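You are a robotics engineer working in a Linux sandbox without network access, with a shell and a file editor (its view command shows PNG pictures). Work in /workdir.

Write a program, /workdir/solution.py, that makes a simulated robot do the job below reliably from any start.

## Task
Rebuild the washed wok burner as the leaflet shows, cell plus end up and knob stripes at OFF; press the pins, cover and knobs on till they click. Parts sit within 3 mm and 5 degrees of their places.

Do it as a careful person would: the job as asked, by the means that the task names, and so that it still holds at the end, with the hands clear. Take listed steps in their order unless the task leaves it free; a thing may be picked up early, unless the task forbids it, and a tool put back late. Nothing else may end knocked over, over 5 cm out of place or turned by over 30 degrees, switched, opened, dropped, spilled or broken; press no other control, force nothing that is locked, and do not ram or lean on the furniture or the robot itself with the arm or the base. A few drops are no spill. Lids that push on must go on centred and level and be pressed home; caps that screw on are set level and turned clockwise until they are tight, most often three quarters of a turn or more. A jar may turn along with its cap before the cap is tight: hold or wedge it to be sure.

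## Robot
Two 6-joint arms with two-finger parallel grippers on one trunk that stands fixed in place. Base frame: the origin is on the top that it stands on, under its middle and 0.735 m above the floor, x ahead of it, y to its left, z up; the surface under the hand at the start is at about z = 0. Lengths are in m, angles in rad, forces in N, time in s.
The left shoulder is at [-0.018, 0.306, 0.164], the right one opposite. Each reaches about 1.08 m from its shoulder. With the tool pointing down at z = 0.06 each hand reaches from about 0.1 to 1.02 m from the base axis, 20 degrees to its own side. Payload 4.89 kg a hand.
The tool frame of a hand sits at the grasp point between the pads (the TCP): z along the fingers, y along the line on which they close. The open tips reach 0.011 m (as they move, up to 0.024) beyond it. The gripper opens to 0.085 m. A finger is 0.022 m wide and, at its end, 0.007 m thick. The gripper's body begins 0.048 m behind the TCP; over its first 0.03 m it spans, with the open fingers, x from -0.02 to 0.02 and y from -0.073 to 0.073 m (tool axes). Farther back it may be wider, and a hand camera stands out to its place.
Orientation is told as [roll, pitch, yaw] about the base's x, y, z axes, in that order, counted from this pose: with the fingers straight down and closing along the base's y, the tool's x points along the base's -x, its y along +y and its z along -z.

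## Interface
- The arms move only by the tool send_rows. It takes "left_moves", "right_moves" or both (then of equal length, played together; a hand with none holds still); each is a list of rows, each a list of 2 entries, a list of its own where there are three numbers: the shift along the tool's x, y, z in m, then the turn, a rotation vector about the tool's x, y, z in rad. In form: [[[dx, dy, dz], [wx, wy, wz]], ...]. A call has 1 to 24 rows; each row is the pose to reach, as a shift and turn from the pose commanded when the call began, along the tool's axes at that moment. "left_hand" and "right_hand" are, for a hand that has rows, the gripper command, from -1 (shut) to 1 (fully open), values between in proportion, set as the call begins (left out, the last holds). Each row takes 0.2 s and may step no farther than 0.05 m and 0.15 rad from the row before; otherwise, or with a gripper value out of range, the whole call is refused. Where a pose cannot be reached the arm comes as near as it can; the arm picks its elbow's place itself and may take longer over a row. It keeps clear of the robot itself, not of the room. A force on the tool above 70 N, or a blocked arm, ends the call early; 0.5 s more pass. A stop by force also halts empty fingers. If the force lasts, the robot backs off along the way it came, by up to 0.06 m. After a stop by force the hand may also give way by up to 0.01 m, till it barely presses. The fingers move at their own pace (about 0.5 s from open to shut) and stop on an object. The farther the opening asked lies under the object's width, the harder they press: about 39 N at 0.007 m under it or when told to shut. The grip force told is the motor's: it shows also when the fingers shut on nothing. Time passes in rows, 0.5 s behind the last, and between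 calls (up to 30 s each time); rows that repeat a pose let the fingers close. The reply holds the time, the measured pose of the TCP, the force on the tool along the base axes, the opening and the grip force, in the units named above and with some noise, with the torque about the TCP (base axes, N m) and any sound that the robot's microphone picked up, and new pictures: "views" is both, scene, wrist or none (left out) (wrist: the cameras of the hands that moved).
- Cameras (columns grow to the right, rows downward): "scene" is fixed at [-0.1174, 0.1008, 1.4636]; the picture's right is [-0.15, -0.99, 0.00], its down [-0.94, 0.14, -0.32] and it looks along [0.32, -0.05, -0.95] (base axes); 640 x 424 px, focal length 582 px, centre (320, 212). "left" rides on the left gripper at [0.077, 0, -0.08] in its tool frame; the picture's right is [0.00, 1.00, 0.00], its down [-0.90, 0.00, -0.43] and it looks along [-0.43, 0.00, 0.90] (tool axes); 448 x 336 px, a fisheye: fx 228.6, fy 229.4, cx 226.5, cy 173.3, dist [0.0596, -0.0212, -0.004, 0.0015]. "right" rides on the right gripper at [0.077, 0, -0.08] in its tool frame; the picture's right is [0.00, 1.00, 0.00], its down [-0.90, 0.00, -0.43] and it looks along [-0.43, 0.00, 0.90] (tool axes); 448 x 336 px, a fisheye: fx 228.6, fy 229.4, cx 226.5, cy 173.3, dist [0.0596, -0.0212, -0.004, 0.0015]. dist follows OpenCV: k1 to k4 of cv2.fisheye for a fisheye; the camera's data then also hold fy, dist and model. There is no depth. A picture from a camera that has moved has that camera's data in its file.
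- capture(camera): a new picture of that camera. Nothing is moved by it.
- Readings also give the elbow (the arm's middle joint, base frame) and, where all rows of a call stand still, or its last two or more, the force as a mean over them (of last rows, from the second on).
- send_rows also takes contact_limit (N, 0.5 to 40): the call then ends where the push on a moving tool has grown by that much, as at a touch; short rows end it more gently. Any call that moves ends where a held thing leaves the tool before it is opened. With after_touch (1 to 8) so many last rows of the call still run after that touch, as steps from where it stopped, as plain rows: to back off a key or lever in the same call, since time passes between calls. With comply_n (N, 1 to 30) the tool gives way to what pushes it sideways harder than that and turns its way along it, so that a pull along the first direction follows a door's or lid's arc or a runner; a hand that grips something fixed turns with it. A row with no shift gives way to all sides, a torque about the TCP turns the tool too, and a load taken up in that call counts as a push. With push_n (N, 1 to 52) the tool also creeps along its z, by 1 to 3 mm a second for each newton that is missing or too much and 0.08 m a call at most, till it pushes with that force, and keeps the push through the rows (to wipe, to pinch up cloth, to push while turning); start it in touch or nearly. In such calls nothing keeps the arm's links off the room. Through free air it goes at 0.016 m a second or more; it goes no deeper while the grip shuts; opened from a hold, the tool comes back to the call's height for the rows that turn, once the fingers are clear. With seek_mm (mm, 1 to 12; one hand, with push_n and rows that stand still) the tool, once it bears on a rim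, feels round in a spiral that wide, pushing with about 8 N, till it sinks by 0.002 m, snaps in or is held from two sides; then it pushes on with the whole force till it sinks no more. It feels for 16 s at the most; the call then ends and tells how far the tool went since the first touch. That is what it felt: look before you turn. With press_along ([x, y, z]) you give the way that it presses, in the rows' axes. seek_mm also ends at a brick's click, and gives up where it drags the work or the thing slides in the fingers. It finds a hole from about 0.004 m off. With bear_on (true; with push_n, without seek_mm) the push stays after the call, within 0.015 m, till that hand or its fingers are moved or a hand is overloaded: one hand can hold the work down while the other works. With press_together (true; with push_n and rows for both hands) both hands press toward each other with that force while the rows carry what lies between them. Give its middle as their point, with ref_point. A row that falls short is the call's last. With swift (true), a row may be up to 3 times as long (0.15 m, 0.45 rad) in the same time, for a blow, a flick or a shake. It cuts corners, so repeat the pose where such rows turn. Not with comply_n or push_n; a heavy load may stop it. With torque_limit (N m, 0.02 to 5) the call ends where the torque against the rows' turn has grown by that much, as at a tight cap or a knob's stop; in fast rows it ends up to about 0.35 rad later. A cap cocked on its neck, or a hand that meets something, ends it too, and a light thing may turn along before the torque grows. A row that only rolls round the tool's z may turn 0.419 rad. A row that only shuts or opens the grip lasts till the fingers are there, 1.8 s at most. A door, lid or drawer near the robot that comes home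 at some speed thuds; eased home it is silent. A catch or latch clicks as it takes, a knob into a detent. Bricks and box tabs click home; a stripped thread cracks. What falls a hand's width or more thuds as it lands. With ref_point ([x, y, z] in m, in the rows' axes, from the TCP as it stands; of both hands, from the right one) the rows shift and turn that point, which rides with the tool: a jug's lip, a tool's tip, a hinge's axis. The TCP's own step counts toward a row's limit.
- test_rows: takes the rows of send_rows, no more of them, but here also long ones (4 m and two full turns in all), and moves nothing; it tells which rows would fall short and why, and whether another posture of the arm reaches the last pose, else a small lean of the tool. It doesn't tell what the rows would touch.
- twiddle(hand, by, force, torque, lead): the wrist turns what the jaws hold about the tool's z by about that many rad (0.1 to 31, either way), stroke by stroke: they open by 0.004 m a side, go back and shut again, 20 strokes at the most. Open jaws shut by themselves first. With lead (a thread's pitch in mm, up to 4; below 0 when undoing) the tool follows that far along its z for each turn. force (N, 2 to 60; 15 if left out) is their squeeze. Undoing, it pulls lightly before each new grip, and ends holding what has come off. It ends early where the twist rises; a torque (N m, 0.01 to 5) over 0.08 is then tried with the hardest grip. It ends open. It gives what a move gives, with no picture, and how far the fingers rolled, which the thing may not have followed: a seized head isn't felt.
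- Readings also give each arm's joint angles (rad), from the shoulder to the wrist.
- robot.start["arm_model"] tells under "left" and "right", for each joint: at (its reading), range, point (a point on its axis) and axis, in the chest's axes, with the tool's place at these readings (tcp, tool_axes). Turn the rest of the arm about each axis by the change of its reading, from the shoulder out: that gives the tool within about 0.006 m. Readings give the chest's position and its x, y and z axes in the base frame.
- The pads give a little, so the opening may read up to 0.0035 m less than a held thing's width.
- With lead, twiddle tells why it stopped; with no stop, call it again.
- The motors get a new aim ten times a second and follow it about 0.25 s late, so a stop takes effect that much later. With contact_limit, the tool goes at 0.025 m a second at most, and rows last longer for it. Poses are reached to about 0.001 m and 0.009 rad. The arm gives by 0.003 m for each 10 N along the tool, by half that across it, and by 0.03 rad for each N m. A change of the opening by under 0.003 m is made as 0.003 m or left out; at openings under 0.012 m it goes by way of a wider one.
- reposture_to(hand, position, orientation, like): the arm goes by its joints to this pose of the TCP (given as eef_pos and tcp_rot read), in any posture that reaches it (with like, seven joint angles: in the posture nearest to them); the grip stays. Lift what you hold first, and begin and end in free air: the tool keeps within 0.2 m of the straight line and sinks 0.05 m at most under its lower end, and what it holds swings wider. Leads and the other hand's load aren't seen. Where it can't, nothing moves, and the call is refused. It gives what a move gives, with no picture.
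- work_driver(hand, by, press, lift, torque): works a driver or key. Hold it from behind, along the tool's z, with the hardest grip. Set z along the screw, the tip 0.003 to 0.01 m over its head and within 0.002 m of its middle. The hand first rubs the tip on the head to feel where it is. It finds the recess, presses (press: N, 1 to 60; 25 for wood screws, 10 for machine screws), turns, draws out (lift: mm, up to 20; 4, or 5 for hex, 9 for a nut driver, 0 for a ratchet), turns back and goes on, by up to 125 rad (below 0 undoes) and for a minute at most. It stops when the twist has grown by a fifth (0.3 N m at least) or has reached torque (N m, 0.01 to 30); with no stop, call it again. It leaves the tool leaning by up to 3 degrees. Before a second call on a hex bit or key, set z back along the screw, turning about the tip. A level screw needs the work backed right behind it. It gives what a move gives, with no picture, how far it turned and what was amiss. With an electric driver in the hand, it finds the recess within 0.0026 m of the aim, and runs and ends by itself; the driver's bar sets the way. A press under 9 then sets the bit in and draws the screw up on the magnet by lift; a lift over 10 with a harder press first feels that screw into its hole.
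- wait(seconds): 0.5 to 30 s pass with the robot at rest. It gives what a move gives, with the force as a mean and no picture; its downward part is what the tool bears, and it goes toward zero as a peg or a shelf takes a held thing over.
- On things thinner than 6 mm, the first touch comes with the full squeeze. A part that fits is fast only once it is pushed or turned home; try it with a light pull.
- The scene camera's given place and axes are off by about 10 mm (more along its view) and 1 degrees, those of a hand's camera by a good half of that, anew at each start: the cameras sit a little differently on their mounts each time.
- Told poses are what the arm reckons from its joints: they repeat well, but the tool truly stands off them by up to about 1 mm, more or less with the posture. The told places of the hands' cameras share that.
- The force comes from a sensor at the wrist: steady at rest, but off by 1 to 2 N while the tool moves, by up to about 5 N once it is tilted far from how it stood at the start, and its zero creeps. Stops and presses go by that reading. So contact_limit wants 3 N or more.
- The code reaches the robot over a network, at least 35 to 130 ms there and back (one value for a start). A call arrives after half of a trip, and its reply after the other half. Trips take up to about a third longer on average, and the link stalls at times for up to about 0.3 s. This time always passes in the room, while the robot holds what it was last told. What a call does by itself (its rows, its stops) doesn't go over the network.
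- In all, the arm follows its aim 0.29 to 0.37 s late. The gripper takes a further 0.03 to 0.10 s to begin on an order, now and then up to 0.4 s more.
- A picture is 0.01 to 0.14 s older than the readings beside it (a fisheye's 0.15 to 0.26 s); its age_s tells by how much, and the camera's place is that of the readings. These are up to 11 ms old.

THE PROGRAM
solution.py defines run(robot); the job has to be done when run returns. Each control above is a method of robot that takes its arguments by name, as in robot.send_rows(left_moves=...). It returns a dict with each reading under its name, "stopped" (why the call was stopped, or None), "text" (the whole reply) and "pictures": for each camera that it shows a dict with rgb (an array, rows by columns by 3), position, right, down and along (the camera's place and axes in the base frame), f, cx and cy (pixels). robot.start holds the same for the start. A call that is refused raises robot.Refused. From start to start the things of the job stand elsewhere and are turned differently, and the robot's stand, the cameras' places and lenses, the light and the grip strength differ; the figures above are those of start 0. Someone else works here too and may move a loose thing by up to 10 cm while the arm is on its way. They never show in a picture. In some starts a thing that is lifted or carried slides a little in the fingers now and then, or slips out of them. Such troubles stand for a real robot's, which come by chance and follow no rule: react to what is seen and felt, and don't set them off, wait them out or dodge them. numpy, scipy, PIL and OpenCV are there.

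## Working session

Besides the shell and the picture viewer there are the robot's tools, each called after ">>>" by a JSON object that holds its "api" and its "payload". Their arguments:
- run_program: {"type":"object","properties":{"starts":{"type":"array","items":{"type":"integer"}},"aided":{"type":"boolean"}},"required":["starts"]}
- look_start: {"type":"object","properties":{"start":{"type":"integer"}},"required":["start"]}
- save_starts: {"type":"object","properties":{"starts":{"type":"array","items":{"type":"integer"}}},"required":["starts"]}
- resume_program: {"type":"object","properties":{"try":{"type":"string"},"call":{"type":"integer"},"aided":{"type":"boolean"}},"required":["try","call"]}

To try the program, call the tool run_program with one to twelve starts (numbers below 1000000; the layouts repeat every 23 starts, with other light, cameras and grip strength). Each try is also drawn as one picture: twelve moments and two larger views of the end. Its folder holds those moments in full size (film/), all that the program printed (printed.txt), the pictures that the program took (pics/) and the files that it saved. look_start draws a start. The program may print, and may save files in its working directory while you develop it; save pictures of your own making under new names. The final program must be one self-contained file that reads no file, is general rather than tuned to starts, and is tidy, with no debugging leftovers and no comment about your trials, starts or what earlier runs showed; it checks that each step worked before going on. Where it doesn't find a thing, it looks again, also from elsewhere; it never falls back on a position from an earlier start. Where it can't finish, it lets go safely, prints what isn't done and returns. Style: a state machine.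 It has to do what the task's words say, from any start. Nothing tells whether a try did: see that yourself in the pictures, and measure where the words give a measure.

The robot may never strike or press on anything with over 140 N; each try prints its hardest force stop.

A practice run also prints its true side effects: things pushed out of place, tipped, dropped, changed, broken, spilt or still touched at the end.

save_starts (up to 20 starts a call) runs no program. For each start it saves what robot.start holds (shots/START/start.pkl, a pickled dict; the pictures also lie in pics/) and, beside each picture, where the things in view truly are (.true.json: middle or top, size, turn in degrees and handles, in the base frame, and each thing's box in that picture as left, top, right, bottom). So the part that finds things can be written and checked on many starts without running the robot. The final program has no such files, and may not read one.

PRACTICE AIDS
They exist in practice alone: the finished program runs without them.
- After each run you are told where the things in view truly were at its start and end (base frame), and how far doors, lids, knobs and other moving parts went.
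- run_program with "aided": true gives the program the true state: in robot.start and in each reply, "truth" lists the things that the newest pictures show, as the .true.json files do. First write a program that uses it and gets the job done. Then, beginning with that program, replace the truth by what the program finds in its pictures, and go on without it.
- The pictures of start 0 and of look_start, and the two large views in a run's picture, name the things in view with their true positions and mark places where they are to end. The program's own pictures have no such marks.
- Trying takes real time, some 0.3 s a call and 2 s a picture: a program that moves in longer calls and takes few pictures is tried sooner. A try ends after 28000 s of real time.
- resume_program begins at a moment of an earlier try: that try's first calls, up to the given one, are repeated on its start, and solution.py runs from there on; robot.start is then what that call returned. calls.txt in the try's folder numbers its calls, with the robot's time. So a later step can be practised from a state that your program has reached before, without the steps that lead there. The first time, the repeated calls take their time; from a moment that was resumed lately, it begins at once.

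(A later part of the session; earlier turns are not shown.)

```bash
cd /workdir; cat src/f_scene.py
```

```text
# ---------------------------------------------------------------- finding things

CELL_SIZE = 0.002
STANDING = [0.01, 0.01, 1e-6, 1e-6, 1e-6, 0.2]
LOOSE = [0.01, 0.01, 0.01, 0.3, 0.3, 0.3]
GROUND = [box((-2000, -2000, -100), (2000, 2000, 0)), tube(0, 52, 0, 20),
          tube(0, 76, 0, 60, 60, 420), tube(0, 76, 0, 60, 60, -420)]


def colour_map(image, colour):
    """How much each pixel of a balanced picture looks like the named colour."""
    red, green, blue = np.moveaxis(image, -1, 0)
    warmth = (red - blue) / (red + blue + 0.1)
    if colour == 'dark':
        return ramp(-np.maximum(np.maximum(red, green), blue), -0.55, -0.35)
    if colour == 'teal':
        return ramp((green - red) / (green + red + 0.1), 0.005, 0.035) * ramp(green, 0.3, 0.5)
    if colour == 'blue':
        return ramp(-warmth, 0.1, 0.22)
    hue = (green - blue) / np.maximum(red - blue, 0.01)
    low, high = {'red': (-0.4, 0.2), 'copper': (0.15, 0.52), 'brass': (0.52, 1.1)}[colour]
    return ramp(warmth, 0.12, 0.3) * ramp(hue, low - 0.05, low + 0.05) * ramp(-hue, -high - 0.05, -high + 0.05)


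def tint(views, point, colour):
    """How much the views show the colour at a point."""
    return np.mean([colour_map(sample(view.image, view.project(point[None])), colour) for view in views])


def chart(views, area, height, colour, hiders):
    """Edge directions and a colour on a level plane, as all the views together show them."""
    coarse = flat_grid(*(np.arange(low, high, 4 * CELL_SIZE) for low, high in area), height)
    size = (coarse.shape[1] * 4, coarse.shape[0] * 4)
    total, weights = np.zeros((*size[::-1], 3), np.float32), np.full(size[::-1], 0.15, np.float32)
    for view in views:
        pixels, seen = view.sees(coarse)
        distance = norm(coarse - view.eye)
        seen &= distance < 0.55
        if seen.any():
            seen[seen] = ~hiders.hide(coarse[seen], view.eye)
            weight = cv2.erode(np.float32(seen * np.minimum(0.3 / distance, 1.4) ** 3), np.ones((2, 2)))
            weight = cv2.resize(weight, size)
            flat = sample(view.image, cv2.resize(np.float32(pixels), size))
            total[..., :2] += grain(flat, 0.025) * weight[..., None]
            if colour:
                total[..., 2] += colour_map(flat, colour) * weight
            weights += weight
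    return total / weights[..., None], coarse[0, 0] - [1.5 * CELL_SIZE, 1.5 * CELL_SIZE, 0]


def stencil(model, rest, level):
    """What a chart shows of a thing in a resting pose, sliced at a level: its rims and its area."""
    edges = edges_moved(rest, model.edges)
    half = math.ceil((norm(edges[:, 0, :2]).max() + 0.012) / CELL_SIZE)
    offsets = np.arange(-half, half + 1) * CELL_SIZE
    grid = flat_grid(offsets, offsets, level - 0.5 * MM)
    distance = model.bulk.distance(carry(inverse(rest), grid.reshape(-1, 3))).reshape(grid.shape[:2])
    inside, around = distance < 0, (distance > 0.003) & (distance < 0.011)
    kernel = np.zeros(grid.shape, np.float32)
    kernel[..., 2] = inside / inside.sum() - 0.7 * around / around.sum()
    rims = edges[(np.abs(edges[:, 0, 2] - level) < 0.8 * MM) & (np.abs(edges[:, 1, 2]) < 0.1)]
    for place, tangent in rims[:, :2]:
        column, row = np.round(place[:2] / CELL_SIZE).astype(int) + half
        kernel[row, column, :2] -= doubled(tangent) / len(rims)
    return kernel


def spots(model, colour, level, rests, views, area, floor, hiders, count):
    """The likeliest poses of a thing that rests in one of the given ways on a floor."""
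    evidence, corner = chart(views, area, floor + level, colour, hiders)
    responses = [cv2.filter2D(evidence[..., channel], -1, kernel[..., channel], borderType=cv2.BORDER_CONSTANT)
                 for kernel in (stencil(model, rest, level) for rest in rests) for channel in range(3)]
    responses = np.reshape(responses, (len(rests), 3, *evidence.shape[:2]))
    rims, colours = responses[:, :2].sum(1), responses[:, 2]
    responses = np.minimum(colours + rims, 2 * colours) if colour else rims
    best = responses.max(0)
    rows, columns = np.nonzero((best == maximum_filter(best, 9)) & (best > 0.15))
    order = np.argsort(-best[rows, columns])[:count]
    return [shift(corner[0] + column * CELL_SIZE, corner[1] + row * CELL_SIZE, floor)
            @ rests[responses[:, row, column].argmax()] for row, column in zip(rows[order], columns[order])]


def resting(model, spin, lean):
    """The pose of a thing that leans over the origin with its lowest point at height 0."""
    pose = turn(2, spin) @ turn(0, lean) @ shift(*-model.middle)
    return shift(z=-carry(pose, model.edges[:, 0])[:, 2].min()) @ pose


def attitudes(model):
    """Turns that cover all the ways in which a thing can lie."""
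    step = np.clip(0.011 / model.size, 0.13, 0.3)
    count = int(2 * TURN / step ** 2)
    return Rotation.from_euler('ZYZ', [(2.4 * k, math.acos(1 - (2 * k + 1) / count), spin) for k in range(count)
                                       for spin in np.arange(0, TURN, step if model is ARM else TURN)]).as_matrix()


class Space:
    """The space over an area as a grid of cubes, in which a part can be sought however it lies."""

    def __init__(self, kind, views, area, solids):
        self.kind, self.model = kind, kind.model
        margin = self.model.size + 2 * CUBE
        axes = [np.arange(low - margin, high + margin, CUBE) for low, high in (*area, (0, 0.125))]
        self.points = np.stack(np.meshgrid(*axes, indexing='ij'), -1).reshape(-1, 3)
        self.shape = [len(axis) for axis in axes]
        self.strides = np.array([self.shape[1] * self.shape[2], self.shape[2], 1])
        self.inner = np.all((self.points > self.points[0] + margin) & (self.points < self.points[-1] - margin), 1)
        self.clearance = np.hstack([solids.around(some[::7], 0.04).distance(some) for some
                                    in np.array_split(self.points, len(self.points) // 4000)])
        votes, vetoes = np.zeros((2, len(self.points)))
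        self.views, self.sights = views, []
        for view in sorted(views, key=lambda view: norm(view.eye - self.points.mean(0))):
            cubes = np.flatnonzero((self.clearance > -CUBE / 2) & (vetoes < 3) & (norm(self.points - view.eye) < 0.42))
            pixels, seen = view.sees(self.points[cubes])
            seen[seen] = ~solids.hide(self.points[cubes[seen]] + CUBE / 2 * UP, view.eye)
            columns, rows = np.round(pixels[seen]).astype(int).T
            level = self.likeness(view)[rows, columns]
            votes[cubes[seen]] += level > 0.5
            vetoes[cubes[seen]] += level < 0.2
        self.likely = self.grown(votes >= 2 + 3 * vetoes, 1)
        self.possible = self.grown((self.clearance > 0) & (votes >= 3 * vetoes), 1)
        self.solids = solids

    def likeness(self, view):
        """For each pixel, whether it may show the part: by its colour, or else by an edge nearby."""
        if self.kind.colour in ('white', None):
            return cv2.dilate(2 * norm(view.grain), np.ones((11, 11)))
        return cv2.dilate(colour_map(view.image, self.kind.colour), np.ones((3, 3)))

    def grown(self, cubes, steps):
        return maximum_filter(cubes.reshape(self.shape), 2 * steps + 1).ravel()

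    def offsets(self, turn, points):
        return np.round((points[:, :3] - self.model.middle) @ turn.T / CUBE).astype(int) @ self.strides

    def fitting(self, turns):
        """The turns and middles with which the part would touch something and lie where it may be."""
        model, found = self.model, []
        inside = model.filling[model.filling[:, 2] < self.kind.painted * MM]
        hollow = max(model.bulk.distance(model.middle[None])[0], 0)
        middles = np.flatnonzero(self.inner & self.grown(self.likely, round(hollow / CUBE)) & (self.points[:, 2] > 0))
        for index, turn in enumerate(turns):
            cubes = middles
            for offset in self.offsets(turn, inside):
                cubes = cubes[self.possible[cubes + offset]]
            cubes = cubes[self.likely[cubes[:, None] + self.offsets(turn, inside)].mean(1) > 0.6]
            clearance = self.clearance[cubes[:, None] + self.offsets(turn, model.corners)].min(1)
            found += [(index, cube) for cube in cubes[np.abs(clearance) < 1.2 * CUBE]]
        trace('fitting', len(middles), len(turns), len(found))  # dev
        found = np.random.default_rng(0).permutation(np.reshape(found, (-1, 2)).astype(int))[:MOST]
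        return turns[found[:, 0]], self.points[found[:, 1]]

    def agreement(self, turns, middles, nearest, reach):
        """How well the part's contour in each pose runs along edges, give or take some pixels."""
        edges = self.model.edges[::2]
        places, angles = edges[:, 0] - self.model.middle, np.arange(8) * TURN / 8
        total, counts = np.zeros(len(turns)), np.full(len(turns), 15.0)
        for view, chosen in zip(self.views, nearest):
            if not chosen.any():
                continue
            field = cv2.dilate(np.maximum(view.grain @ np.float32([np.cos(angles), np.sin(angles)]), 0), np.ones((reach, reach)))
            field = cv2.GaussianBlur(field - 0.7 * field.mean(-1, keepdims=True), (0, 0), reach / 4)
            for some in np.array_split(np.flatnonzero(chosen), chosen.sum() // 2000 + 1):
                eyes = np.einsum('nji,nj->ni', turns[some], view.eye - middles[some])
                first, second = (eyes @ edges[:, face].T > (edges[:, face] * places).sum(1) for face in (2, 3))
                poses, picked = np.nonzero(first != second)
                poses = some[poses]
                points, tangents = (np.einsum('nij,nj->ni', turns[poses], vectors[picked]) for vectors in (places, edges[:, 1]))
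                pixels, seen = view.sees(points + middles[poses])
                along = view.project(points + middles[poses] + MM * tangents) - pixels
                bins = np.round(np.arctan2(along[:, 1], along[:, 0]) * 16 / TURN + 4).astype(int) % 8
                columns, rows = np.round(pixels[seen]).astype(int).T
                total += np.bincount(poses[seen], field[rows, columns, bins[seen]], len(total))
                counts += np.bincount(poses[seen], minlength=len(total))
        return total / counts

    def poses(self, turns, count):
        """The poses that agree best with the views, after a climb from the best of all that fit."""
        model, random = self.model, np.random.default_rng(0)
        turns, middles = self.fitting(turns)
        places, index = np.unique(middles, axis=0, return_inverse=True)
        distances = np.array([view.remoteness(places, self.solids) for view in self.views])
        nearest = ((distances <= np.sort(distances, 0)[:4][-1]) & (distances < 0.45))[:, index.ravel()]
        best = np.argsort(-self.agreement(turns, middles, nearest, 7))[:N1]
        for size, reach in ((1, 7), (0.7, 5), (0.5, 5), (0.4, 3), (0.3, 3), (0.2, 3)):
            parents = np.repeat(best, 25)
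            steps = random.normal(0, 2.5 * MM * size, (len(parents), 6)) * (np.arange(len(parents)) % 25 > 0)[:, None]
            turns = Rotation.from_rotvec(1.5 * steps[:, 3:] / model.size).as_matrix() @ turns[parents]
            middles, nearest = middles[parents] + steps[:, :3], nearest[:, parents]
            scores = self.agreement(turns, middles, nearest, reach)
            best = scores.reshape(-1, 25).argmax(1) + np.arange(0, len(parents), 25)
        poses, marks = [], np.vstack([np.zeros(3), 0.03 * UP, model.middle + [0.03 * (model is ARM), 0, 0]])
        for index in sorted(best, key=lambda index: -scores[index]):
            pose = twist(np.r_[middles[index], Rotation.from_matrix(turns[index]).as_rotvec()]) @ shift(*-model.middle)
            if len(poses) < count and all(norm(carry(pose, marks) - carry(other, marks)).max() > 0.01 for other in poses):
                poses.append(pose)
        return poses


CUBE, MOST, N1 = 0.005, 400000, 400


def levelled(model, pose):
    """The nearest pose in which the thing stands, lies or is upside down on level ground."""
    up = pose[2, :3]
    rest = pose[:3, :3] @ unit(up * ([0, 0, 1] if abs(up[2]) > 0.7 else [model is not ARM, 1, 0]))
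    spin = unit(np.cross(rest, UP)) * math.acos(min(rest[2], 1))
    return nudged(pose, carry(pose, model.middle), np.r_[0, 0, 0, spin])


def peaks(scores, count):
    """The highest peaks of scores that go round a circle."""
    found = np.flatnonzero(scores == maximum_filter(scores, 9, mode='wrap'))
    return found[np.argsort(-scores[found])][:count]


def square(point, reach):
    return np.add.outer(point[:2], [-reach, reach])


def closest(views, point, count=5):
    """The nearest views that show a point."""
    shown = [view for view in views if view.sees(point[None])[1][0]]
    return sorted(shown, key=lambda view: norm(view.eye - point))[:count]


def stripe_turned(pose, views):
    """A knob's pose, turned so that its x runs along the white stripe, and how clear that is."""
    angles = np.linspace(0, TURN, 120, endpoint=False)
    radii = np.linspace(5, 16, 8)[:, None] * MM
    points = carry(pose, np.stack(np.broadcast_arrays(radii * np.cos(angles), radii * np.sin(angles), 0.024), -1))
    total, counts = np.zeros(len(angles)), np.full(len(angles), 0.5)
    for view in views:
        pixels, seen = view.sees(points)
        level = sample(view.image, pixels).mean(-1)
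        sides = np.maximum(np.roll(level, 12, 1), np.roll(level, -12, 1))
        total += ((level - sides) / (level + sides + 0.1) * seen).sum(0)
        counts += seen.sum(0)
    score = total / counts
    near = np.abs(wrap(angles - angles[score.argmax()])) < 0.3
    mean = (np.maximum(score - score.max() / 2, 0) * near * np.exp(1j * angles)).sum()
    return pose @ turn(2, np.angle(mean)), score.max()


def stripe_aligned(pose, views):
    """A knob's pose, turned so that its x runs exactly along the edges of its stripe."""
    pose = stripe_turned(pose, views)[0]
    stripe = fit(STRIPE, pose, views, [MM, MM, 1e-6, 1e-6, 1e-6, 0.1], None, (3, 2, 1.5, 1.5), pose[:3, :3])
    return pose @ turn(2, between(pose, stripe)[1][2])


def held_pose(model, expected, views, down):
    """A held part's pose in the tool's frame, and the views that still show it so.

    Since the older views it may have slid down the pads.
    """
    sag = 0.05 if model in (PAN, RING) else 0.01
    slack, newest = [2 * MM, 0.7 * MM, 0.5 * MM, sag, 0.015, 0.01], views[-1:]
    if model is KNOB:
        expected = stripe_aligned(expected, newest)
    pose = fit(model, expected, views, slack, None, (4, 3, 2, 1.5))
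    slid = best_shift(model, pose, newest, np.outer(np.arange(3, 13, 0.5) * MM, down))[1]
    slid = fit(model, slid, newest, slack, None, (3, 2, 1.5))
    trace('held', round(match(model, pose, newest), 2), round(match(model, slid, newest), 2), ((slid - pose)[:3, 3] / MM).round(1))  # dev
    if match(model, slid, newest) > max(match(model, pose, newest) + 0.15, 0.4):
        pose, views = slid, newest
    return (stripe_aligned(pose, newest) if model is KNOB else pose), views
< truncated lines 270-337 >
...    return [box((-2000, -3000, 0), (2000, self.right / MM, 2000)),
                box((-2000, self.left / MM, 0), (2000, 3000, 2000)),
                box((self.far / MM, -2000, 0), (3000, 2000, 2000))]

    def find_walls(self, views):
        """The table's edges, where the bright top meets the darker walls."""
        def edge(places, others, across):
            points = flat_grid(places, others) if across == 0 else flat_grid(others, places).swapaxes(0, 1)
            total, counts = 0, 10
            for view in views:
                pixels, seen = view.sees(points)
                level = np.log(sample(view.image, pixels).mean(-1) + 0.05)
                seen = seen[:, :-4] & seen[:, 4:]
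                total += (np.clip(level[:, :-4] - level[:, 4:], -0.3, 0.3) * seen).sum(0)
                counts += seen.sum(0)
            score = total / counts
            return places[score.argmax() + 2] if score.max() > 0.13 else None

        along = np.arange(0, 0.6, 0.02)
        found = (edge(np.arange(-0.45, -1.2, -0.002), along, 1), edge(np.arange(0.45, 1.2, 0.002), along, 1),
                 edge(np.arange(0.6, 1.0, 0.002), np.arange(-0.5, 0, 0.02), 0))
        self.right, self.left, self.far = (old if new is None else new for old, new
                                           in zip((self.right, self.left, self.far), found))
        return dict(zip(('right', 'left', 'far'), found))

    def burner_spots(self, views):
        """The likeliest places of the case's black ring."""
        return spots(CASE, 'dark', 0.1, [np.eye(4)], views, self.area, 0, Solids(self.walls()), 2)

    def find_case(self, hand, views):
        """Tries every heading of the case, and keeps the first that bears a close fit."""
        own = [view for view in views if view.hand == hand]
        for spot in self.burner_spots(own):
            near = closest(own, carry(spot, [0, 0, 0.1]), 4)
            poses = [spot @ turn(2, spin) for spin in np.arange(0, TURN, 0.07)]
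            scores = np.array([sum(best_shift(CASE, pose, [view], nearby(0.016, 0.002))[0] for view in near)
                               for pose in poses])
            for index in peaks(scores, 2):
                self.case = poses[index]
                if self.calibrate(hand, views):
                    return True
                self.case = None
        return False

    def calibrate(self, hand, views):
        """Fits the case and the way that this hand's camera sits on its mount."""
        own = [view for view in views if view.hand == hand]
        case = self.case
        for reaches in ((14, 12, 10, 8, 6), (6, 4, 3), (3, 2, 1.5)):
            hiders = Solids(self.on_case(case))
            case = fit(CASE, case, own, STANDING, hiders, reaches, calibrate=True)
        trace('calibrate', hand, match(CASE, case, own, hiders), case[:2, 3], heading(case))  # dev
        if match(CASE, case, own, hiders) < 0.68:
            self.mounts[hand] = np.eye(4)
            return False
        self.case = case
        for part in self.parts:
            part.pose = part.pose if part.seat is None else case @ part.seat
        return True

    def find_leaflet(self, views):
        hiders = Solids(moved(self.case, CASE.solids))
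        score, pose = max((best_shift(LEAFLET, shift(x, y), views, nearby(0.03, 0.004), hiders)
                           for x in self.far - np.array([0.17, 0.23])
                           for y in np.arange(self.right + 0.23, self.left - 0.2, 0.06)), key=lambda entry: entry[0])
        self.leaflet = pose if score > 0.2 else None

    def find_mat(self, views):
        """Finds the drying board by its colour, and its heading by its edges and the racked arms."""
        known, self.mat = self.mat, None
        hiders = Solids(self.things())
        if known is not None:
            self.mat = fit(MAT, known, closest(views, carry(known, MAT.middle), 8), STANDING, hiders, (3, 2, 1.5))
            return
        evidence, corner = chart(views, self.area, 0.008, 'teal', hiders)
        teal = cv2.GaussianBlur(np.float32(evidence[..., 2] > 0.2), (0, 0), 40, borderType=cv2.BORDER_CONSTANT)
        middle = corner + CELL_SIZE * np.r_[np.unravel_index(teal.argmax(), teal.shape)[::-1], 0]
        near = closest(views, middle, 5)
        scores, poses = zip(*(best_shift(MAT, shift(*middle[:2]) @ turn(2, spin) @ shift(*-MAT.middle[:2]),
                                         near, nearby(0.036, 0.003), hiders) for spin in np.arange(0, TURN, 0.045)))
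        best = 0.3
        for index in peaks(np.array(scores), 4):
            pose = fit(MAT, poses[index], near, STANDING, hiders)
            racked = np.mean([match(ARM, pose @ place, near, hiders) for place in seats(RACK, 0)])
            score = match(MAT, pose, near, hiders) + racked - 0.15
            trace('mat', score, racked, pose[:2, 3], heading(pose))  # dev
            if score > best:
                best, self.mat = score, pose

    def grounded(self, points):
        """The points on the table, the mat or the deck that lie straight under or over these."""
        points, fixtures = np.array(points) * [1, 1, 0], Solids(self.fixtures())
        for height in (8, 15, DECK):
            points[fixtures.distance(points + 2 * MM * UP) < 0, 2] = height * MM
        return points

    def settled(self, model, pose):
        """The pose with the thing's lowest point on the ground under its middle."""
        ground = self.grounded([carry(pose, model.middle)])[0, 2]
        return shift(z=ground - carry(pose, model.edges[:, 0])[:, 2].min()) @ pose

    def propped(self, model, pose):
        """The pose with one side raised, where the thing stands across the mat's edge."""
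        middle, points = carry(pose, model.middle), carry(pose, model.edges[::3, 0])
        heights = np.minimum(self.grounded(points)[:, 2], 8 * MM)
        if np.ptp(heights) == 0:
            return pose
        uphill = unit((heights - heights.mean()) @ points * [1, 1, 0])
        lean = 5.5 * MM / ((points - middle) @ uphill).max()
        return nudged(pose, middle, np.r_[0, 0, 5.5 * MM - points[:, 2].min(), np.cross(uphill, UP) * min(lean, 0.4)])

    def free_places(self, part, count=4):
        """Points on the bare table with room around them, the roomiest and nearest first."""
        points = flat_grid(np.arange(0.22, 0.6, 0.02), np.arange(self.right + 0.1, self.left - 0.1, 0.02)).reshape(-1, 3)
        room = Solids(self.things()[1:] + self.walls()).distance(points) - part.kind.model.size
        worth = np.where(room > 0.03, np.minimum(room, 0.1) - 0.04 * norm(points - part.middle), -1)
        places = []
        while len(places) < count and worth.max() > -1:
            places.append(points[worth.argmax()])
            worth[norm(points - places[-1]) < 0.17] = -1
        return places

    def homes(self, kind):
        return [] if self.mat is None else [self.mat @ home for home in kind.homes]

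    def measure(self, kind, guess, views, hiders):
        """A score and a refined pose; the guess's height and lean hold unless others fit clearly better."""
        model, results = kind.model, []
        grounds = self.grounded(carry(guess, model.middle) + nearby(0.008, 0.008))[:, 2]
        starts = [(shift(z=step) @ guess, STANDING, 0.02 * bool(step)) for step in set(grounds - grounds[4])]
        starts.append((self.propped(model, guess), LOOSE, 0.06))
        if tilt(guess) > 0.3:
            starts = [(shift(z=height * MM) @ guess, LOOSE, 0.03) for height in (-6, -3, 0, 4)]
            starts.append((guess, STANDING, -0.07 * (tilt(guess) > 1.5)))
        for pose, slack, handicap in starts:
            pose = best_shift(model, pose, views, nearby(0.006, 0.0015), hiders)[1]
            if model is KNOB:
                pose = stripe_turned(fit(model, pose, views, slack, hiders, (4, 3)), views)[0]
            pose = fit(model, pose, views, slack, hiders, (4, 3, 2, 1.5))
            points = carry(pose, model.edges[::3, 0])
            afloat = hiders.distance(points).min() > 3 * MM or points[:, 2].min() < -3 * MM
            results.append((match(model, pose, views, hiders) - handicap - 0.3 * afloat, pose))
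        score, pose = max(results, key=lambda entry: entry[0])
        if model is CELL and tilt(pose) > 1:
            pose = max((pose, pose @ shift(z=0.0595) @ DOWN), key=lambda way: tint(views, carry(way, 0.008 * UP), 'red'))
        mistaken = (model in (KNOB, COVER) and (stripe_turned(pose, views)[1] > 0.1) != (model is KNOB)
                    or model is PIN and (tint(views, carry(pose, model.middle), 'copper') > 0.3) != (kind.colour == 'copper'))
        return score - 0.3 * mistaken, pose

    def scan(self, kind, rests, points, views, count):
        """Tries a part's outline in each resting pose all round each point; gives the best poses."""
        things, shifts, tried = Solids(self.things()), nearby(0.012, 0.0015), []
        points = self.grounded(points)
        points = points[things.distance(points + 0.02 * UP) > -0.008]
        distances = [np.where(view.sees(points + 0.02 * UP)[1] & ~things.hide(points + 0.035 * UP, view.eye),
                              norm(points - view.eye), 9) for view in views]
        for point, distance in zip(points, np.transpose(distances)):
            near = [views[index] for index in np.argsort(distance)[:4] if distance[index] < 0.4]
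            around = point + nearby(0.012, 0.002) + 0.01 * UP
            if sum(norm(sample(view.grain, view.project(around))).max() > 0.3 for view in near) > 1:
                tried += sorted((best_shift(kind.model, shift(*point) @ rest, near, shifts) for rest in rests),
                                key=lambda entry: -entry[0])[:2]
        poses = (pose for _, pose in sorted(tried, key=lambda entry: -entry[0]))
        return list(itertools.islice((pose for pose in poses if self.vacant(kind, pose, 4 * MM)), count))

    def guesses(self, kind, views, area, floors, toppled):
        """Poses at which a part of this kind may stand or, with toppled, may lie or lean."""
        model, hiders = kind.model, Solids(self.things())
        spins = np.arange(0, TURN, TURN / 24)
        upright = [resting(model, spin, 0) for spin in (spins if model is ARM else [0])]
        sides = (1, -1) if model is ARM else (1,)
        leaning, lying = ([resting(model, spin, side * lean) for spin in spins for side in sides for lean in leans]
                          for leans in ((0.5, 0.88, 1.25), (TURN / 4,)))
        if kind.colour == 'white':
            points = flat_grid(*(np.arange(low + 0.012, high, 0.024) for low, high in area)).reshape(-1, 3)
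            return self.scan(kind, leaning + lying if toppled else upright, points, views, 70 if toppled else 10)
        level, rests = (kind.lying, lying) if toppled else (kind.level, upright)
        found = [self.settled(model, spot) for floor in floors for spot in
                 spots(model, kind.colour, level * MM, rests, views, area, floor, hiders, len(kind.seats) + 5)]
        if toppled and found:
            return found + self.scan(kind, leaning, [carry(pose, model.middle) for pose in found], views, 6)
        return self.homes(kind) + found

    def candidates(self, kind, views, guesses):
        """Scores and poses of what may be parts of this kind."""
        model, hiders, found = kind.model, Solids(self.things()), []
        for guess in guesses:
            middle = carry(guess, model.middle)
            near = closest(views, middle)
            taken = any(score > 0.65 and norm(carry(pose, model.middle) - middle) < 0.012 for score, pose in found)
            if len(near) > 1 and not taken and self.vacant(kind, guess, 9 * MM):
                found.append(self.measure(kind, guess, near, hiders))
        return found

    def vacant(self, kind, pose, overlap=3 * MM):
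        """Whether a part could be there without running into what is known."""
        cores = [[*carry(pose @ place, [max(middle, 0), 0, 0]), half.min()] for place, half, middle in kind.model.solids]
        solids = [solid for solid in self.things() + self.walls() if solid[0][2, 3] > 5 * MM]
        return Solids(solids).gap(np.array(cores)) > -overlap

    def find_parts(self, views, area, floors=(0.004,), toppled=False):
        """Looks for the parts whose places aren't known: the plainest first, as they hide the others."""
        plain, dark = ('blue', 'brass', 'red', 'copper'), ('dark', None)
        for colours, least in ((plain, 0.58), (dark, 0.62), (plain + dark, 0.5), (('white',), 0.48)):
            missing = [part for part in self.parts if part.pose is None and part.kind.colour in colours
                       and (part.kind.lying or not toppled)]
            found = [(score, kind, pose) for kind in dict.fromkeys(part.kind for part in missing) for score, pose
                     in self.candidates(kind, views, self.guesses(kind, views, area, floors, toppled))]
            for score, kind, pose in sorted(found, key=lambda entry: -entry[0]):
                part = next((part for part in missing if part.kind is kind and part.pose is None), None)
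                ok = part and score > least and self.vacant(kind, pose)  # dev
                found_trace(self, kind, score, pose, ok)  # dev
                if part and score > least and self.vacant(kind, pose):
                    part.pose = pose

    def fit_case(self, views, hiders):
        """The case's pose as these views show it, or None if it isn't about where it was."""
        hiders = Solids(self.on_case(self.case) + hiders)
        case = fit(CASE, self.case, views, [2 * MM, 2 * MM, 0.5 * MM, 0.002, 0.002, 0.01], hiders, (4, 3, 2, 1.5))
        trace('case', (between(self.case, case)[0] / MM).round(2), between(self.case, case)[1].round(4), round(match(CASE, case, views, hiders), 2))  # dev
        return case if match(CASE, case, views, hiders) > 0.35 else None

    def measure_seated(self, part, views, seat):
        """A part's pose at its seat: snug unless another fits clearly better; None if it isn't there."""
        model, hiders = part.kind.model, Solids(self.things(part)[1:])
        starts = [(seat, [MM, MM, 0.3 * MM, 0.005, 0.005, 0.01], 0)]
        starts += [(shift(z=share * part.kind.entry * MM) @ seat, LOOSE, 0.12) for share in (0, 0.5, 1)]
        results = []
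        for pose, slack, handicap in starts:
            pose = fit(model, pose, views, slack, hiders, (6, 4, 3, 2, 1.5) if handicap else (3, 2, 1.5))
            results.append((match(model, pose, views, hiders) - handicap, pose))
        score, pose = max(results, key=lambda entry: entry[0])
        pose = stripe_aligned(pose, views) if model is KNOB else pose
        trace('seated', part.kind.name, [round(float(r[0]), 2) for r in results], (between(seat, pose)[0] / MM).round(1), np.degrees(between(seat, pose)[1]).round(1), round(astray(part.kind, pose, seat), 2))  # dev
        return pose if score > 0.25 else None
```

```bash
cd /workdir; sed -n 268,340p src/f_scene.py; cat src/d_parts.py
```

```text
        pose, views = slid, newest
    return (stripe_aligned(pose, newest) if model is KNOB else pose), views


def astray(kind, pose, seat):
    """How far a part is off its seat, as a share of the 3 mm and 5 degrees that are allowed."""
    error = inverse(seat) @ pose
    angle = tilt(error) if kind.round else norm(between(seat, pose)[1])
    return max(norm(carry(error, kind.model.middle) - kind.model.middle) / 0.003, angle / math.radians(5))


@dataclass(eq=False)
class Part:
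    kind: Kind
    pose: np.ndarray = None      # None while it isn't known to lie anywhere
    seat: np.ndarray = None      # in the case's frame, once it sits there
    last: np.ndarray = None      # the point at which it went missing

    @property
    def middle(self):
        return carry(self.pose, self.kind.model.middle)


class Scene:
    """What is known of the table and the things on it."""

    def __init__(self, robot_balls):
        self.mounts = {hand: np.eye(4) for hand in HANDS}
        self.case = self.mat = self.leaflet = None
        self.parts = [Part(kind) for kind in KINDS for _ in kind.seats]
        low = (robot_balls[:, :3] - robot_balls[:, 3:]).min(0)
        high = (robot_balls[:, :3] + robot_balls[:, 3:]).max(0)
        self.far = max(high[0], 0.7)
        self.right, self.left = min(low[1], -BASE[1] - 0.1), max(high[1], BASE[1] + 0.1)

    @property
    def area(self):
        return (-0.05, self.far - 0.02), (self.right + 0.02, self.left - 0.02)

    def within(self, area):
        return np.clip(area, *np.transpose(self.area)[:, :, None])

    def loose(self):
        return [part for part in self.parts if part.seat is None]

    def forget(self, parts):
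        for part in parts:
            if part.pose is not None:
                part.pose, part.last = None, part.middle

    def store(self):
        """The point about which most of the loose parts stand."""
        return self.case[:3, 3] if self.mat is None else carry(self.mat, MAT.middle)

    def things(self, *without):
        """The solids of all that has been found."""
        known = [(CASE, self.case), (MAT, self.mat), (LEAFLET, self.leaflet)]
        known += [(part.kind.model, part.pose) for part in self.parts if part not in without]
        return GROUND + [solid for model, pose in known if pose is not None for solid in moved(pose, model.solids)]

    def on_case(self, case):
        """The solids of the seated parts, for a case at this pose."""
        return GROUND + [solid for part in self.parts if part.seat is not None
                         for solid in moved(case @ part.seat, part.kind.model.solids)]

    def fixtures(self):
        return self.things(*self.parts)

    def walls(self):
        return [box((-2000, -3000, 0), (2000, self.right / MM, 2000)),
                box((-2000, self.left / MM, 0), (2000, 3000, 2000)),
                box((self.far / MM, -2000, 0), (3000, 2000, 2000))]



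# ---------------------------------------------------------------- the things of the job (mm)
# The case's frame stands on the table under the brass post, with x from the knobs to the burner.

DECK = 70.5
SOCKETS = ((-19, 58.6), (-19, -58.6))
SPINDLES = ((-157, -15), (-157, -92))
WELL = (-152, 98)
SLOTS = [turn(2, k * TURN / 5) for k in range(5)]
RACK = [(0, 48 * k) for k in range(-2, 3)]
HOLDERS = ((-86, 100), (-86, 50))
STANDS = ((-176, 100), (-176, 28))


def case_model():
    corners = [(125, 135, DECK), (-195, 135, DECK), (-195, -135, DECK), (125, -135, DECK)]
    edges = [straight(a, b, UP, unit(np.cross(np.subtract(b, a), UP)))
             for a, b in zip(corners, corners[1:] + corners[:1])]
    edges += [turned([(119, DECK), (118, DECK), (118, 100), (108, 100), (108, 99)]),
              turned([(13, DECK), (12, DECK), (12, 98.5), (0, 98.5)]),
              turned([(22, DECK), (20.8, DECK), (20.8, 71.4), (17.2, 71.4), (17.2, 71)], *WELL)]
    solids = [box((-195, -135, 0), (125, 135, DECK)), tube(108, 118, DECK, 100), tube(0, 12, DECK, 98.5)]
    for place in SOCKETS:
        edges.append(turned([(9, DECK), (7.5, DECK), (7.5, 82), (3.6, 82), (3.6, 81.9)], *place))
        solids.append(tube(0, 7.5, DECK, 82, *place))
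    for place in SPINDLES:
        edges.append(turned([(13, DECK), (12, DECK), (12, 78), (3.9, 78), (3.9, 95.4), (0, 95.4)], *place))
        solids += [tube(0, 12, DECK, 78, *place), tube(0, 3.9, DECK, 95.4, *place)]
    for slot, side in itertools.product(SLOTS, (-1, 1)):
        y, inward = 3.5 * side, (0, -side, 0)
        edges.append(edges_moved(slot, np.vstack([
            straight((109, y, 100), (117, y, 100), UP, inward, 2),
            straight((108, y, 91), (108, y, 99), (-1, 0, 0), inward, 2),
            straight((118, y, 91), (118, y, 99), (1, 0, 0), inward, 2)])))
    return Model(edges, solids)


def mat_model():
    board, rails = ((-214, -135, 0), (66, 135, 8)), (1.5, 30.5)
    edges = [block(*board)] + [block((x - 4, -114, 8), (x + 4, 114, 22)) for x in rails]
    edges += [turned([(9, 8), (8.4, 8), (8.4, 22), (3.4, 22), (3.4, 21.9)], *place) for place in HOLDERS]
    ends = np.reshape([-114, *(y + side for _, y in RACK for side in (-3.5, 3.5)), 114], (-1, 2))
    solids = [box(*board)] + [box((x - 4, low, 8), (x + 4, high, 22)) for x in rails for low, high in ends]
    solids += [tube(0, 8.4, 8, 22, *place) for place in HOLDERS]
    return Model(edges, solids + [tube(0, 20, 8, 15, *place) for place in STANDS])


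def leaflet_model():
    corners = [(0, 205, 5), (0, -205, 5), (150, -205, 265), (150, 205, 265)]
    front = unit(np.array([-260.0, 0, 150]))
    edges = [straight(a, b, front, -front) for a, b in zip(corners, corners[1:] + corners[:1])]
    return Model(edges, moved(turn(1, math.pi / 6), [box((-2, -215, -20), (120, 215, 310))]))


CASE, MAT, LEAFLET = case_model(), mat_model(), leaflet_model()
PIN = Model([turned([(0, 0), (2.5, 0), (2.5, 11), (5.8, 11), (5.8, 32.5), (4, 37), (1.2, 37), (1.2, 42.7), (0, 43)])],
            [tube(0, 2.4, 0, 11), tube(0, 5.8, 11, 32.5), tube(0, 4, 32.5, 37), tube(0, 1.1, 37, 42.7)])
PAN = Model([turned([(72.3, 0), (106, 0), (106, 3), (76.4, 3), (76.4, 20), (72.3, 20), (72.3, 0), (73, 0)])],
            [tube(72.3, 106, 0, 3), tube(72.3, 76.4, 0, 20)])
HEAD = Model([turned([(13, 0), (49.8, 0), (49.8, 22), (34.5, 22), (34.5, 25), (31, 25), (31, 22), (17.3, 22),
                      (17.3, 44), (13, 44), (13, 0), (14, 0)])],
             [tube(13, 49.8, 0, 22), tube(31, 34.5, 22, 25), tube(13, 17.3, 22, 44)])
RING = Model([turned([(36.2, 0), (51.8, 0), (51.8, 16), (36.2, 16), (36.2, 0), (37, 0)])], [tube(36.2, 51.8, 0, 16)])
BURNER = Model([turned([(0, 0), (12, 0), (12, 8), (19.9, 8), (19.9, 18.8), (14, 21), (0, 22)])],
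               [tube(0, 12, 0, 8), tube(0, 19.9, 8, 19), tube(0, 13, 19, 21)])
ARM = Model([slab([(-35.6, 45.6), (-16.3, 37.6), (-8.2, 11.3), (13.8, 11.3), (13.8, 24), (24.8, 24), (24.8, 11.3),
                   (36, 11.3), (36, 64), (25, 68.2), (-35.6, 52)], -3, 3)],
            [box((-8, -3, 11.3), (13.8, 3, 24)), box((24.8, -3, 11.3), (36, 3, 64)), box((-12, -3, 24), (36, 3, 58)),
             box((-35.6, -3, 45.6), (-12, 3, 52)), box((12, -3, 58), (34, 3, 64.5))])
CELL = Model([turned([(0, 0), (16.4, 0), (16.4, 58.7), (15.6, 59.5), (4.6, 59.5), (4.6, 61), (0, 61)]),
              turned([(16.4, 42.5), (16.4, 42.6), (16.3, 42.6)])], [tube(0, 16.2, 0, 59.5)])
COVER = Model([turned([(0, 0), (21.3, 0), (21.3, 18.3), (15, 20.2), (0, 21)])], [tube(0, 21.3, 0, 18.5)])
BEZEL = Model([turned([(12.7, 0), (23.8, 0), (23.8, 9), (12.7, 9), (12.7, 0), (13, 0)])], [tube(12.7, 23.8, 0, 9)])
STRIPE = Model([straight((2, y, 24.4), (16.5, y, 24.4), UP, UP, 0.7) for y in (-1.75, 1.75)], [tube(0, 17, 0, 24)])
KNOB = Model([turned([(0, 0), (18.8, 0), (18.8, 22), (17, 24.2), (0, 24.2)]), STRIPE.edges],
             [tube(0, 18.7, 0, 22), tube(0, 17, 22, 24)])


def seats(places, height):
    return [shift(x * MM, y * MM, height * MM) for x, y in places]


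@dataclass(eq=False)
class Kind:
    """What the program knows of one kind of part; lengths in mm."""
    name: str
    model: Model
    colour: str           # what it looks like in the slice at the height below
    level: float
    seats: list           # where it belongs, in the case's frame
    entry: float          # how far it goes in from the first place where it can catch
    thickness: float      # between the pads
    band: tuple           # from which height to which the pads may hold it
    wall: float = 0       # how far from its axis the pads hold it
    round: bool = True
    lying: float = 0      # the height of the slice that shows it when it has toppled
    painted: float = 99   # how far up its colour reaches
    waist: tuple = ()     # where the pads hold it then: how far up its axis, how wide, how far past the axis
    press: float = 0      # the push in N that clicks it home
    proud: float = 2.5    # how high over its seat it may come to rest when it is in
    homes: tuple = ()     # where the mat has a place for it, in the mat's frame


MIDDLE = [(0, 0)]
KINDS = [
    Kind('drip pan', PAN, 'blue', 2, seats(MIDDLE, 70), 30, 4.6, (5, 20), wall=74.3),
    Kind('white spark pin', PIN, 'white', 22, seats(SOCKETS[:1], 71.5), 10.5, 12, (21, 33),
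         lying=5.8, waist=(24, 12, 4.4), press=25, proud=8.6),
    Kind('copper flame sensor', PIN, 'copper', 22, seats(SOCKETS[1:], 71.5), 10.5, 12, (21, 33),
         lying=5.8, waist=(24, 12, 4.4), press=25, proud=8.6),
    Kind('burner head', HEAD, None, 22, seats(MIDDLE, 70), 28.5, 35, (28, 44)),
    Kind('flame ring', RING, 'brass', 16, seats(MIDDLE, 92), 4, 17, (5, 16), wall=43.3),
    Kind('centre burner', BURNER, 'brass', 18.8, seats(MIDDLE, 106), 8, 40, (9, 19)),
    Kind('support arm', ARM, 'dark', 38, [slot @ shift(94.2 * MM, 0, 62.4 * MM) for slot in SLOTS],
         26.5, 6, (42, 64), wall=17, round=False, lying=6, waist=(48.8, 71.6, 1.9), homes=seats(RACK, 0)),
    Kind('cell', CELL, 'red', 14, seats([WELL], 28), 43.5, 33, (48, 59), lying=16.4, painted=42, waist=(36, 33, 9)),
    Kind('cell cover', COVER, 'dark', 18.3, seats([WELL], 75.5), 14, 43, (7, 18), press=25, proud=4.5),
    Kind('bezel', BEZEL, None, 9, seats(SPINDLES, DECK), 8, 48, (1.5, 9), homes=seats(STANDS, 15)),
    Kind('knob', KNOB, 'dark', 22, seats(SPINDLES, 79), 16.5, 38, (8, 24), round=False, press=25, proud=4.5)]
```

```bash
cd /workdir; cat src/i_job.py
```

```text
# ---------------------------------------------------------------- the state machine

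MOST_SETBACKS = 9
MOST_SETBACKS_IN_ALL = 40


class Job(Worker):
    """Each state is a method that does one step, checks it and returns the next state."""

    def __init__(self, robot):
        super().__init__(robot)
        self.part = self.seat = self.plan = self.target = None
        self.in_hand, self.surveyed = [], False
        self.setbacks = self.all_setbacks = self.tries_in_hand = 0

    def work(self):
        state = self.survey
        while state:
            trace('--', state.__name__, round(self.arms.reply['t'], 1))  # dev
            try:
                state = state()
            except Trouble as trouble:
                print(f'Trouble with the {self.part.kind.name if self.part else "survey"}: {trouble}')
                self.setbacks += 1
                self.all_setbacks += 1
                hopeless = self.setbacks > MOST_SETBACKS or self.all_setbacks > MOST_SETBACKS_IN_ALL
                state = self.give_up if hopeless else self.recover

    # States that find things

    def survey(self):
        """Finds the case, the table's edges and the parts from scratch."""
        scene = self.scene
        hints = [] if scene.case is None else [scene.case]
        scene.case = scene.mat = None
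        scene.forget(scene.parts)
        self.views = [self.snap(hand) for hand in HANDS]
        for hand in HANDS:
            self.calibrate(hand, hints)
            self.sweep(hand)
            scene.find_leaflet(self.views)
        for hand in HANDS:
            scene.calibrate(hand, self.views)
        scene.find_mat(self.views)
        scene.find_parts(self.views, scene.area)
        trace('coarse done')  # dev
        points = [part.middle for part in scene.loose() if part.pose is not None and part.kind.model.size < 0.05] * 4
        self.examine(np.array(points + list(self.table_points(square(scene.store(), 0.25)))), 14, 10)
        scene.forget(scene.loose())
        scene.find_mat(self.views)
        scene.find_parts(self.views, scene.area)
        self.surveyed = True
        after_survey(self)  # dev
        return self.choose

    def choose(self):
        """Picks the next part in the leaflet's order, and a free seat for it."""
        scene = self.scene
        if not self.surveyed:
            return self.survey
        if not scene.loose():
            return self.inspect
        kind = scene.loose()[0].kind
        self.part = min((part for part in scene.loose() if part.kind is kind),
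                        key=lambda part: -1 if part.pose is None else round(tilt(part.pose), 1))
        self.seat = next(seat for seat in kind.seats if not any(seat is part.seat for part in scene.parts))
        trace('Next:', kind.name)  # dev
        return self.search if self.part.pose is None else self.reach

    def search(self):
        """Looks for the part where it went missing, then ever farther off."""
        scene, part = self.scene, self.part
        self.views = self.views[-1:]
        middle = scene.store() if part.last is None else part.last
        for reach, pictures in ((0.13, 3), (0.13, 3), (0.27, 8), (2, 12), (2, 12)):
            area = scene.within(square(middle, reach))
            self.examine(self.table_points(area), pictures, 4)
            for toppled in (False, True):
                scene.find_parts(self.views, area, (0.004, DECK * MM), toppled)
                if part.pose is not None:
                    return self.choose
        self.surveyed = False
        self.setbacks += 3
        raise Trouble('it was not found')

    # States that move a part

    def reach(self):
        """Brings a hand over the part; one that can't be gripped well is first to go to a free place."""
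        scene, part = self.scene, self.part
        planner = Planner(self.arms, scene, part, min(self.setbacks, 3))
        plan = planner.best(scene.case @ self.seat)
        if plan is None or (planner.lies or tilt(plan.hold @ DOWN) > 0.7) and self.setbacks < 5:
            plan = planner.by_stages() or plan
        if plan is None:
            scene.forget([other for other in scene.loose()
                          if other.pose is not None and norm(other.middle - part.middle) < 0.08])
            raise Trouble('there is no way to grip it')
        trace('plan', part.kind.name, plan.hand, round(plan.cost, 1), 'lean', round(tilt(plan.hold @ DOWN), 2), plan.opening, plan.to_seat or (plan.goal[:3, 3], tilt(plan.goal)))  # dev
        self.plan = plan
        self.travel(plan.hand, shift(z=HOVER) @ part.pose @ plan.hold, plan.opening)
        self.confirm()
        return self.take

    def take(self):
        """Comes down gently, grips the part and lifts it."""
        arms, part, plan = self.arms, self.part, self.plan
        hand, pose = plan.hand, part.pose @ plan.hold
        self.move(shift(z=0.03) @ pose, 0.025, rest=0)
        self.come_down(0.005)
        self.confirm()
        if norm((arms.pose(hand) - part.pose @ plan.hold)[:3, 3]) > 1.5 * MM:
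            self.come_down(0.002)
        plan.hold = pinched(plan.hold, inverse(part.pose) @ arms.pose(hand))
        arms.grip(hand, 0)
        trace('grip', arms.width(hand), arms.force(hand), arms.reply[hand + '_grip_force'])  # dev
        if not self.gripping():
            arms.grip(hand, plan.opening)
            self.scene.forget([part])
            raise Trouble('the fingers did not close on it')
        points = part.kind.model.edges[:, 0]
        points = carry(inverse(plan.hold), points[::len(points) // 60 + 1])
        arms.load[hand] = np.column_stack([points, np.full(len(points), 2 * MM)])
        self.held, self.in_hand, self.tries_in_hand = part, [], 0
        self.move(shift(z=HOVER) @ pose, 0.015)
        trace('lift', arms.width(hand), arms.force(hand), arms.reply[hand + '_wrist_torque'], extras(arms.reply))  # dev
        self.watch()
        return self.bring if plan.to_seat else self.set_down

    def set_down(self):
        """Sets the held part on the table, to be gripped anew."""
        plan = self.plan
        self.travel(plan.hand, shift(z=HOVER) @ plan.goal @ plan.hold)
        self.watch()
        self.target = plan.goal @ plan.hold
        self.move(shift(z=0.014) @ self.target, 0.02)
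        self.lower(0.001)
        self.let_go()
        self.part.pose = plan.goal
        self.setbacks += 1
        return self.choose

    def bring(self):
        """Carries the part to just over its seat."""
        plan, entry = self.plan, self.part.kind.entry * MM
        self.travel(plan.hand, shift(z=entry + 0.035) @ plan.goal @ plan.hold)
        self.aim()
        self.move(shift(z=entry + 0.012) @ self.target, 0.025)
        self.aim()
        return self.insert

    def insert(self):
        """Lowers the part till it touches, feels for the way in where it is caught, and presses it home."""
        arms, kind = self.arms, self.part.kind
        arms.clicked, unloaded = False, arms.bearing(self.plan.hand)
        self.lower(0.002)
        limit = kind.proud * MM
        if kind.model is PIN:
            limit = max(self.short() - MM, 6 * MM)
            self.push(10, 6)
        if self.short() > limit and not arms.clicked:
            self.push(10, 3, seek_mm=4)
        if not self.gripping():
            raise Trouble('it has slipped out')
        if self.short() > limit and not arms.clicked:
            raise Trouble('it did not go in')
        if kind.model is KNOB and not arms.clicked:
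            self.true_up()
        if kind.press and not arms.clicked:
            self.push(kind.press, 10)
        if kind.model is PIN and not arms.clicked and not self.holds_fast(unloaded):
            raise Trouble('it did not go in')
        return self.release

    def release(self):
        self.let_go()
        self.part.pose = self.plan.goal
        return self.press if self.part.kind.press and not self.arms.clicked else self.check

    def press(self):
        """Presses on the part's top with the closed fingers, as the grip alone has not clicked it home."""
        arms, part, hand = self.arms, self.part, self.plan.hand
        top = carry(part.pose, (part.kind.model.edges[:, 0, 2].max() + fingertip(0)) * UP)
        self.target = shift(*top) @ turn(2, heading(arms.pose(hand) @ DOWN)) @ DOWN
        self.travel(hand, shift(z=0.02) @ self.target, 0)
        self.lower(0.002)
        for _ in range(2):
            if not arms.clicked and self.short() < part.kind.proud * MM:
                self.push(34, 8)
        self.move(shift(z=0.03) @ self.target, 0.015)
        return self.check

    def check(self):
        """Looks at the part on its seat."""
        arms, part, hand = self.arms, self.part, self.plan.hand
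        arms.grip(hand, OPEN)
        self.views = [self.snap(hand)]
        self.verify(part, self.seat, arms.clicked or not part.kind.press)
        self.setbacks = 0
        return self.choose

    def inspect(self):
        """Looks the finished burner over for parts that have been pushed off their seats since."""
        self.views = []
        self.examine(carry(self.scene.case, nearby(0.14, 0.04) + [-0.04, 0, 0.11]), 4, 3)
        for part in self.scene.parts:
            if part.kind.model in (BURNER, ARM):
                self.part = part
                self.verify(part, part.seat, True)
            else: self.measure_seated(part, closest(self.views, part.middle))  # dev
        return self.finish

    def finish(self):
        for hand in HANDS:
            self.park(hand)
        print('All parts are in place.')

    # States that deal with trouble

    def recover(self):
        """Tries the seat again with a part that is still held; failing that, starts over with it."""
        if not self.plan:
            return self.choose
        arms, hand = self.arms, self.plan.hand
        if self.held:
            arms.grip(hand, 0)
            trace('recover', arms.width(hand), extras(arms.reply))  # dev
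            if not self.gripping():
                self.part.pose, self.part.last = None, arms.pose(hand)[:3, 3]
                self.empty_hand()
        arms.line(hand, self.raised(hand, arms.pose(hand), self.gauge(hand)), 0.008)
        if not self.held:
            return self.choose
        self.tries_in_hand += 1
        if self.tries_in_hand > 1 or not self.surveyed:
            self.plan.goal, self.plan.to_seat = self.part.pose, False
        return self.bring if self.plan.to_seat else self.set_down

    def give_up(self):
        """Puts back what is held, takes the hands away and tells what is left."""
        try:
            if self.held:
                self.plan.goal = self.part.pose
                self.set_down()
            for hand in HANDS:
                self.park(hand)
        except Trouble as trouble:
            print('Trouble while stopping:', trouble)
        print('Not done:', ', '.join(part.kind.name for part in self.scene.loose()) or 'taking the hands away')

    # The steps that the states are made of

    def move(self, pose, step, **options):
        stopped = self.arms.line(self.plan.hand, pose, step, **options)
        if stopped:
            raise Trouble(f'the hand was stopped: {stopped}')

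    def come_down(self, step):
        """Brings the open fingers round the part; they may touch the ground there, but nothing sooner."""
        arms, hand = self.arms, self.plan.hand
        self.target = self.part.pose @ self.plan.hold
        stopped = arms.line(hand, self.target, step, contact_limit=8)
        trace('down', stopped and stopped[:60], between(arms.pose(hand), self.target)[0] / MM, arms.force(hand))  # dev
        if stopped and self.short() > 2.5 * MM:
            self.scene.forget([self.part])
            raise Trouble('the fingers met something on their way down')
        if stopped:
            self.move(shift(z=0.5 * MM) @ arms.pose(hand), step)

    def lower(self, step):
        """Comes down toward the target till something bears."""
        self.arms.line(self.plan.hand, shift(z=-0.012) @ self.target, step, contact_limit=5)
        report(self, 'in')  # dev

    def push(self, force, rows, **options):
        pose = self.arms.pose(self.plan.hand)
        self.arms.send(self.plan.hand, [pose] * rows, push_n=force, press_along=(-pose[2, :3]).tolist(), **options)
        report(self, 'push')  # dev

    def holds_fast(self, unloaded):
        """Whether the held part resists a light pull."""
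        arms, hand = self.arms, self.plan.hand
        for _ in range(3):
            rise = GIVE * max(arms.bearing(hand) - unloaded + 6, 0)
            arms.line(hand, shift(z=rise) @ arms.pose(hand), 0.003, rest=3)
            report(self, 'pull')  # dev
            if arms.bearing(hand) - unloaded < -2.5:
                return self.gripping()
        return False

    def short(self):
        """How far the hand still is over its target."""
        return (self.arms.pose(self.plan.hand) - self.target)[2, 3]

    def gripping(self):
        return abs(self.arms.width(self.plan.hand) - self.plan.width) < 3 * MM

    def empty_hand(self):
        self.held, self.arms.load[self.plan.hand] = None, NO_BALLS

    def let_go(self):
        arms, hand = self.arms, self.plan.hand
        arms.grip(hand, self.plan.width + RELEASE)
        trace('open', arms.width(hand), arms.force(hand), extras(arms.reply))  # dev
        self.empty_hand()
        arms.line(hand, shift(z=0.045) @ arms.pose(hand), 0.015)

    def confirm(self):
        """Makes sure that the part is still under the hand, and measures its place anew."""
        part, model = self.part, self.part.kind.model
        views, hiders = [self.snap(self.plan.hand)], Solids(self.scene.things(part))
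        slack = [0.004, 0.004, 1e-6, 1e-6, 1e-6, 1e-6 if part.kind.round and tilt(part.pose) < 0.1 else 0.05]
        pose = fit(model, part.pose, views, slack, hiders, (4, 3, 2, 1.5))
        trace('confirm', ((pose - part.pose)[:3, 3] / MM).round(1), round(match(model, pose, views, hiders), 2))  # dev
        note(self, model, pose)  # dev
        if match(model, pose, views, hiders) < (0.25 if model is PIN else 0.33):
            self.scene.forget([part])
            raise Trouble('it is no longer where it was')
        part.pose = pose

    def watch(self):
        """Takes a picture of the held part and measures how it sits between the fingers."""
        if not self.gripping():
            raise Trouble('it has slipped out')
        plan = self.plan
        tool, view = self.arms.pose(plan.hand), self.snap(plan.hand)
        views = self.in_hand + [view.carried(inverse(tool))]
        pose, self.in_hand = held_pose(self.part.kind.model, inverse(plan.hold), views, -tool[2, :3])
        trace('watch', (between(inverse(plan.hold), pose)[0] / MM).round(1), np.degrees(between(inverse(plan.hold), pose)[1]).round(1))  # dev
        note(self, self.part.kind.model, tool @ pose)  # dev
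        plan.hold = inverse(pose)
        return view

    def aim(self):
        """Measures the held part and the case in one picture, and sets the tool's target at the seat."""
        scene, plan = self.scene, self.plan
        view = self.watch()
        held = moved(self.arms.pose(plan.hand) @ inverse(plan.hold), self.part.kind.model.solids)
        case = scene.fit_case([view], held)
        if case is None:
            self.surveyed = False
            raise Trouble('the case is no longer where it was')
        note(self, CASE, case)  # dev
        self.target = case @ inverse(scene.case) @ plan.goal @ plan.hold

    def true_up(self):
        """Turns the knob on its spindle, before it is pressed on, till the stripe points to OFF."""
        arms, plan = self.arms, self.plan
        self.watch()
        knob = arms.pose(plan.hand) @ inverse(plan.hold)
        error = wrap(heading(plan.goal) - heading(knob))
        trace('true up', round(math.degrees(error), 1))  # dev
        if abs(error) > 0.03:
            arms.line(plan.hand, knob @ turn(2, error) @ plan.hold, rest=2)

    def measure_seated(self, part, views):
        """The part's pose and its seat's as the views show them; the first is None if it isn't there."""
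        case = self.scene.fit_case(views, moved(part.pose, part.kind.model.solids))
        seat = part.pose if case is None else case @ inverse(self.scene.case) @ part.pose
        return self.scene.measure_seated(part, views, seat), seat

    def verify(self, part, seat, fast):
        """Counts a part as seated if it is fast and the views, more of them where there is doubt, show it there."""
        part.seat = None
        for pictures, limit in ((0, 0.6), (2, 0.75), (2, 0.9)):
            self.examine(part.middle + nearby(0.03, 0.02) + part.kind.model.size * UP, pictures, 0)
            pose, place = self.measure_seated(part, closest(self.views, part.middle))
            if fast and pose is not None and astray(part.kind, pose, place) < limit:
                part.seat = seat
                return
        self.scene.forget([part])
        part.pose = pose
        raise Trouble('it does not sit in its place' if fast else 'it has not clicked home')


def run(robot):
    Job(robot).work()
```

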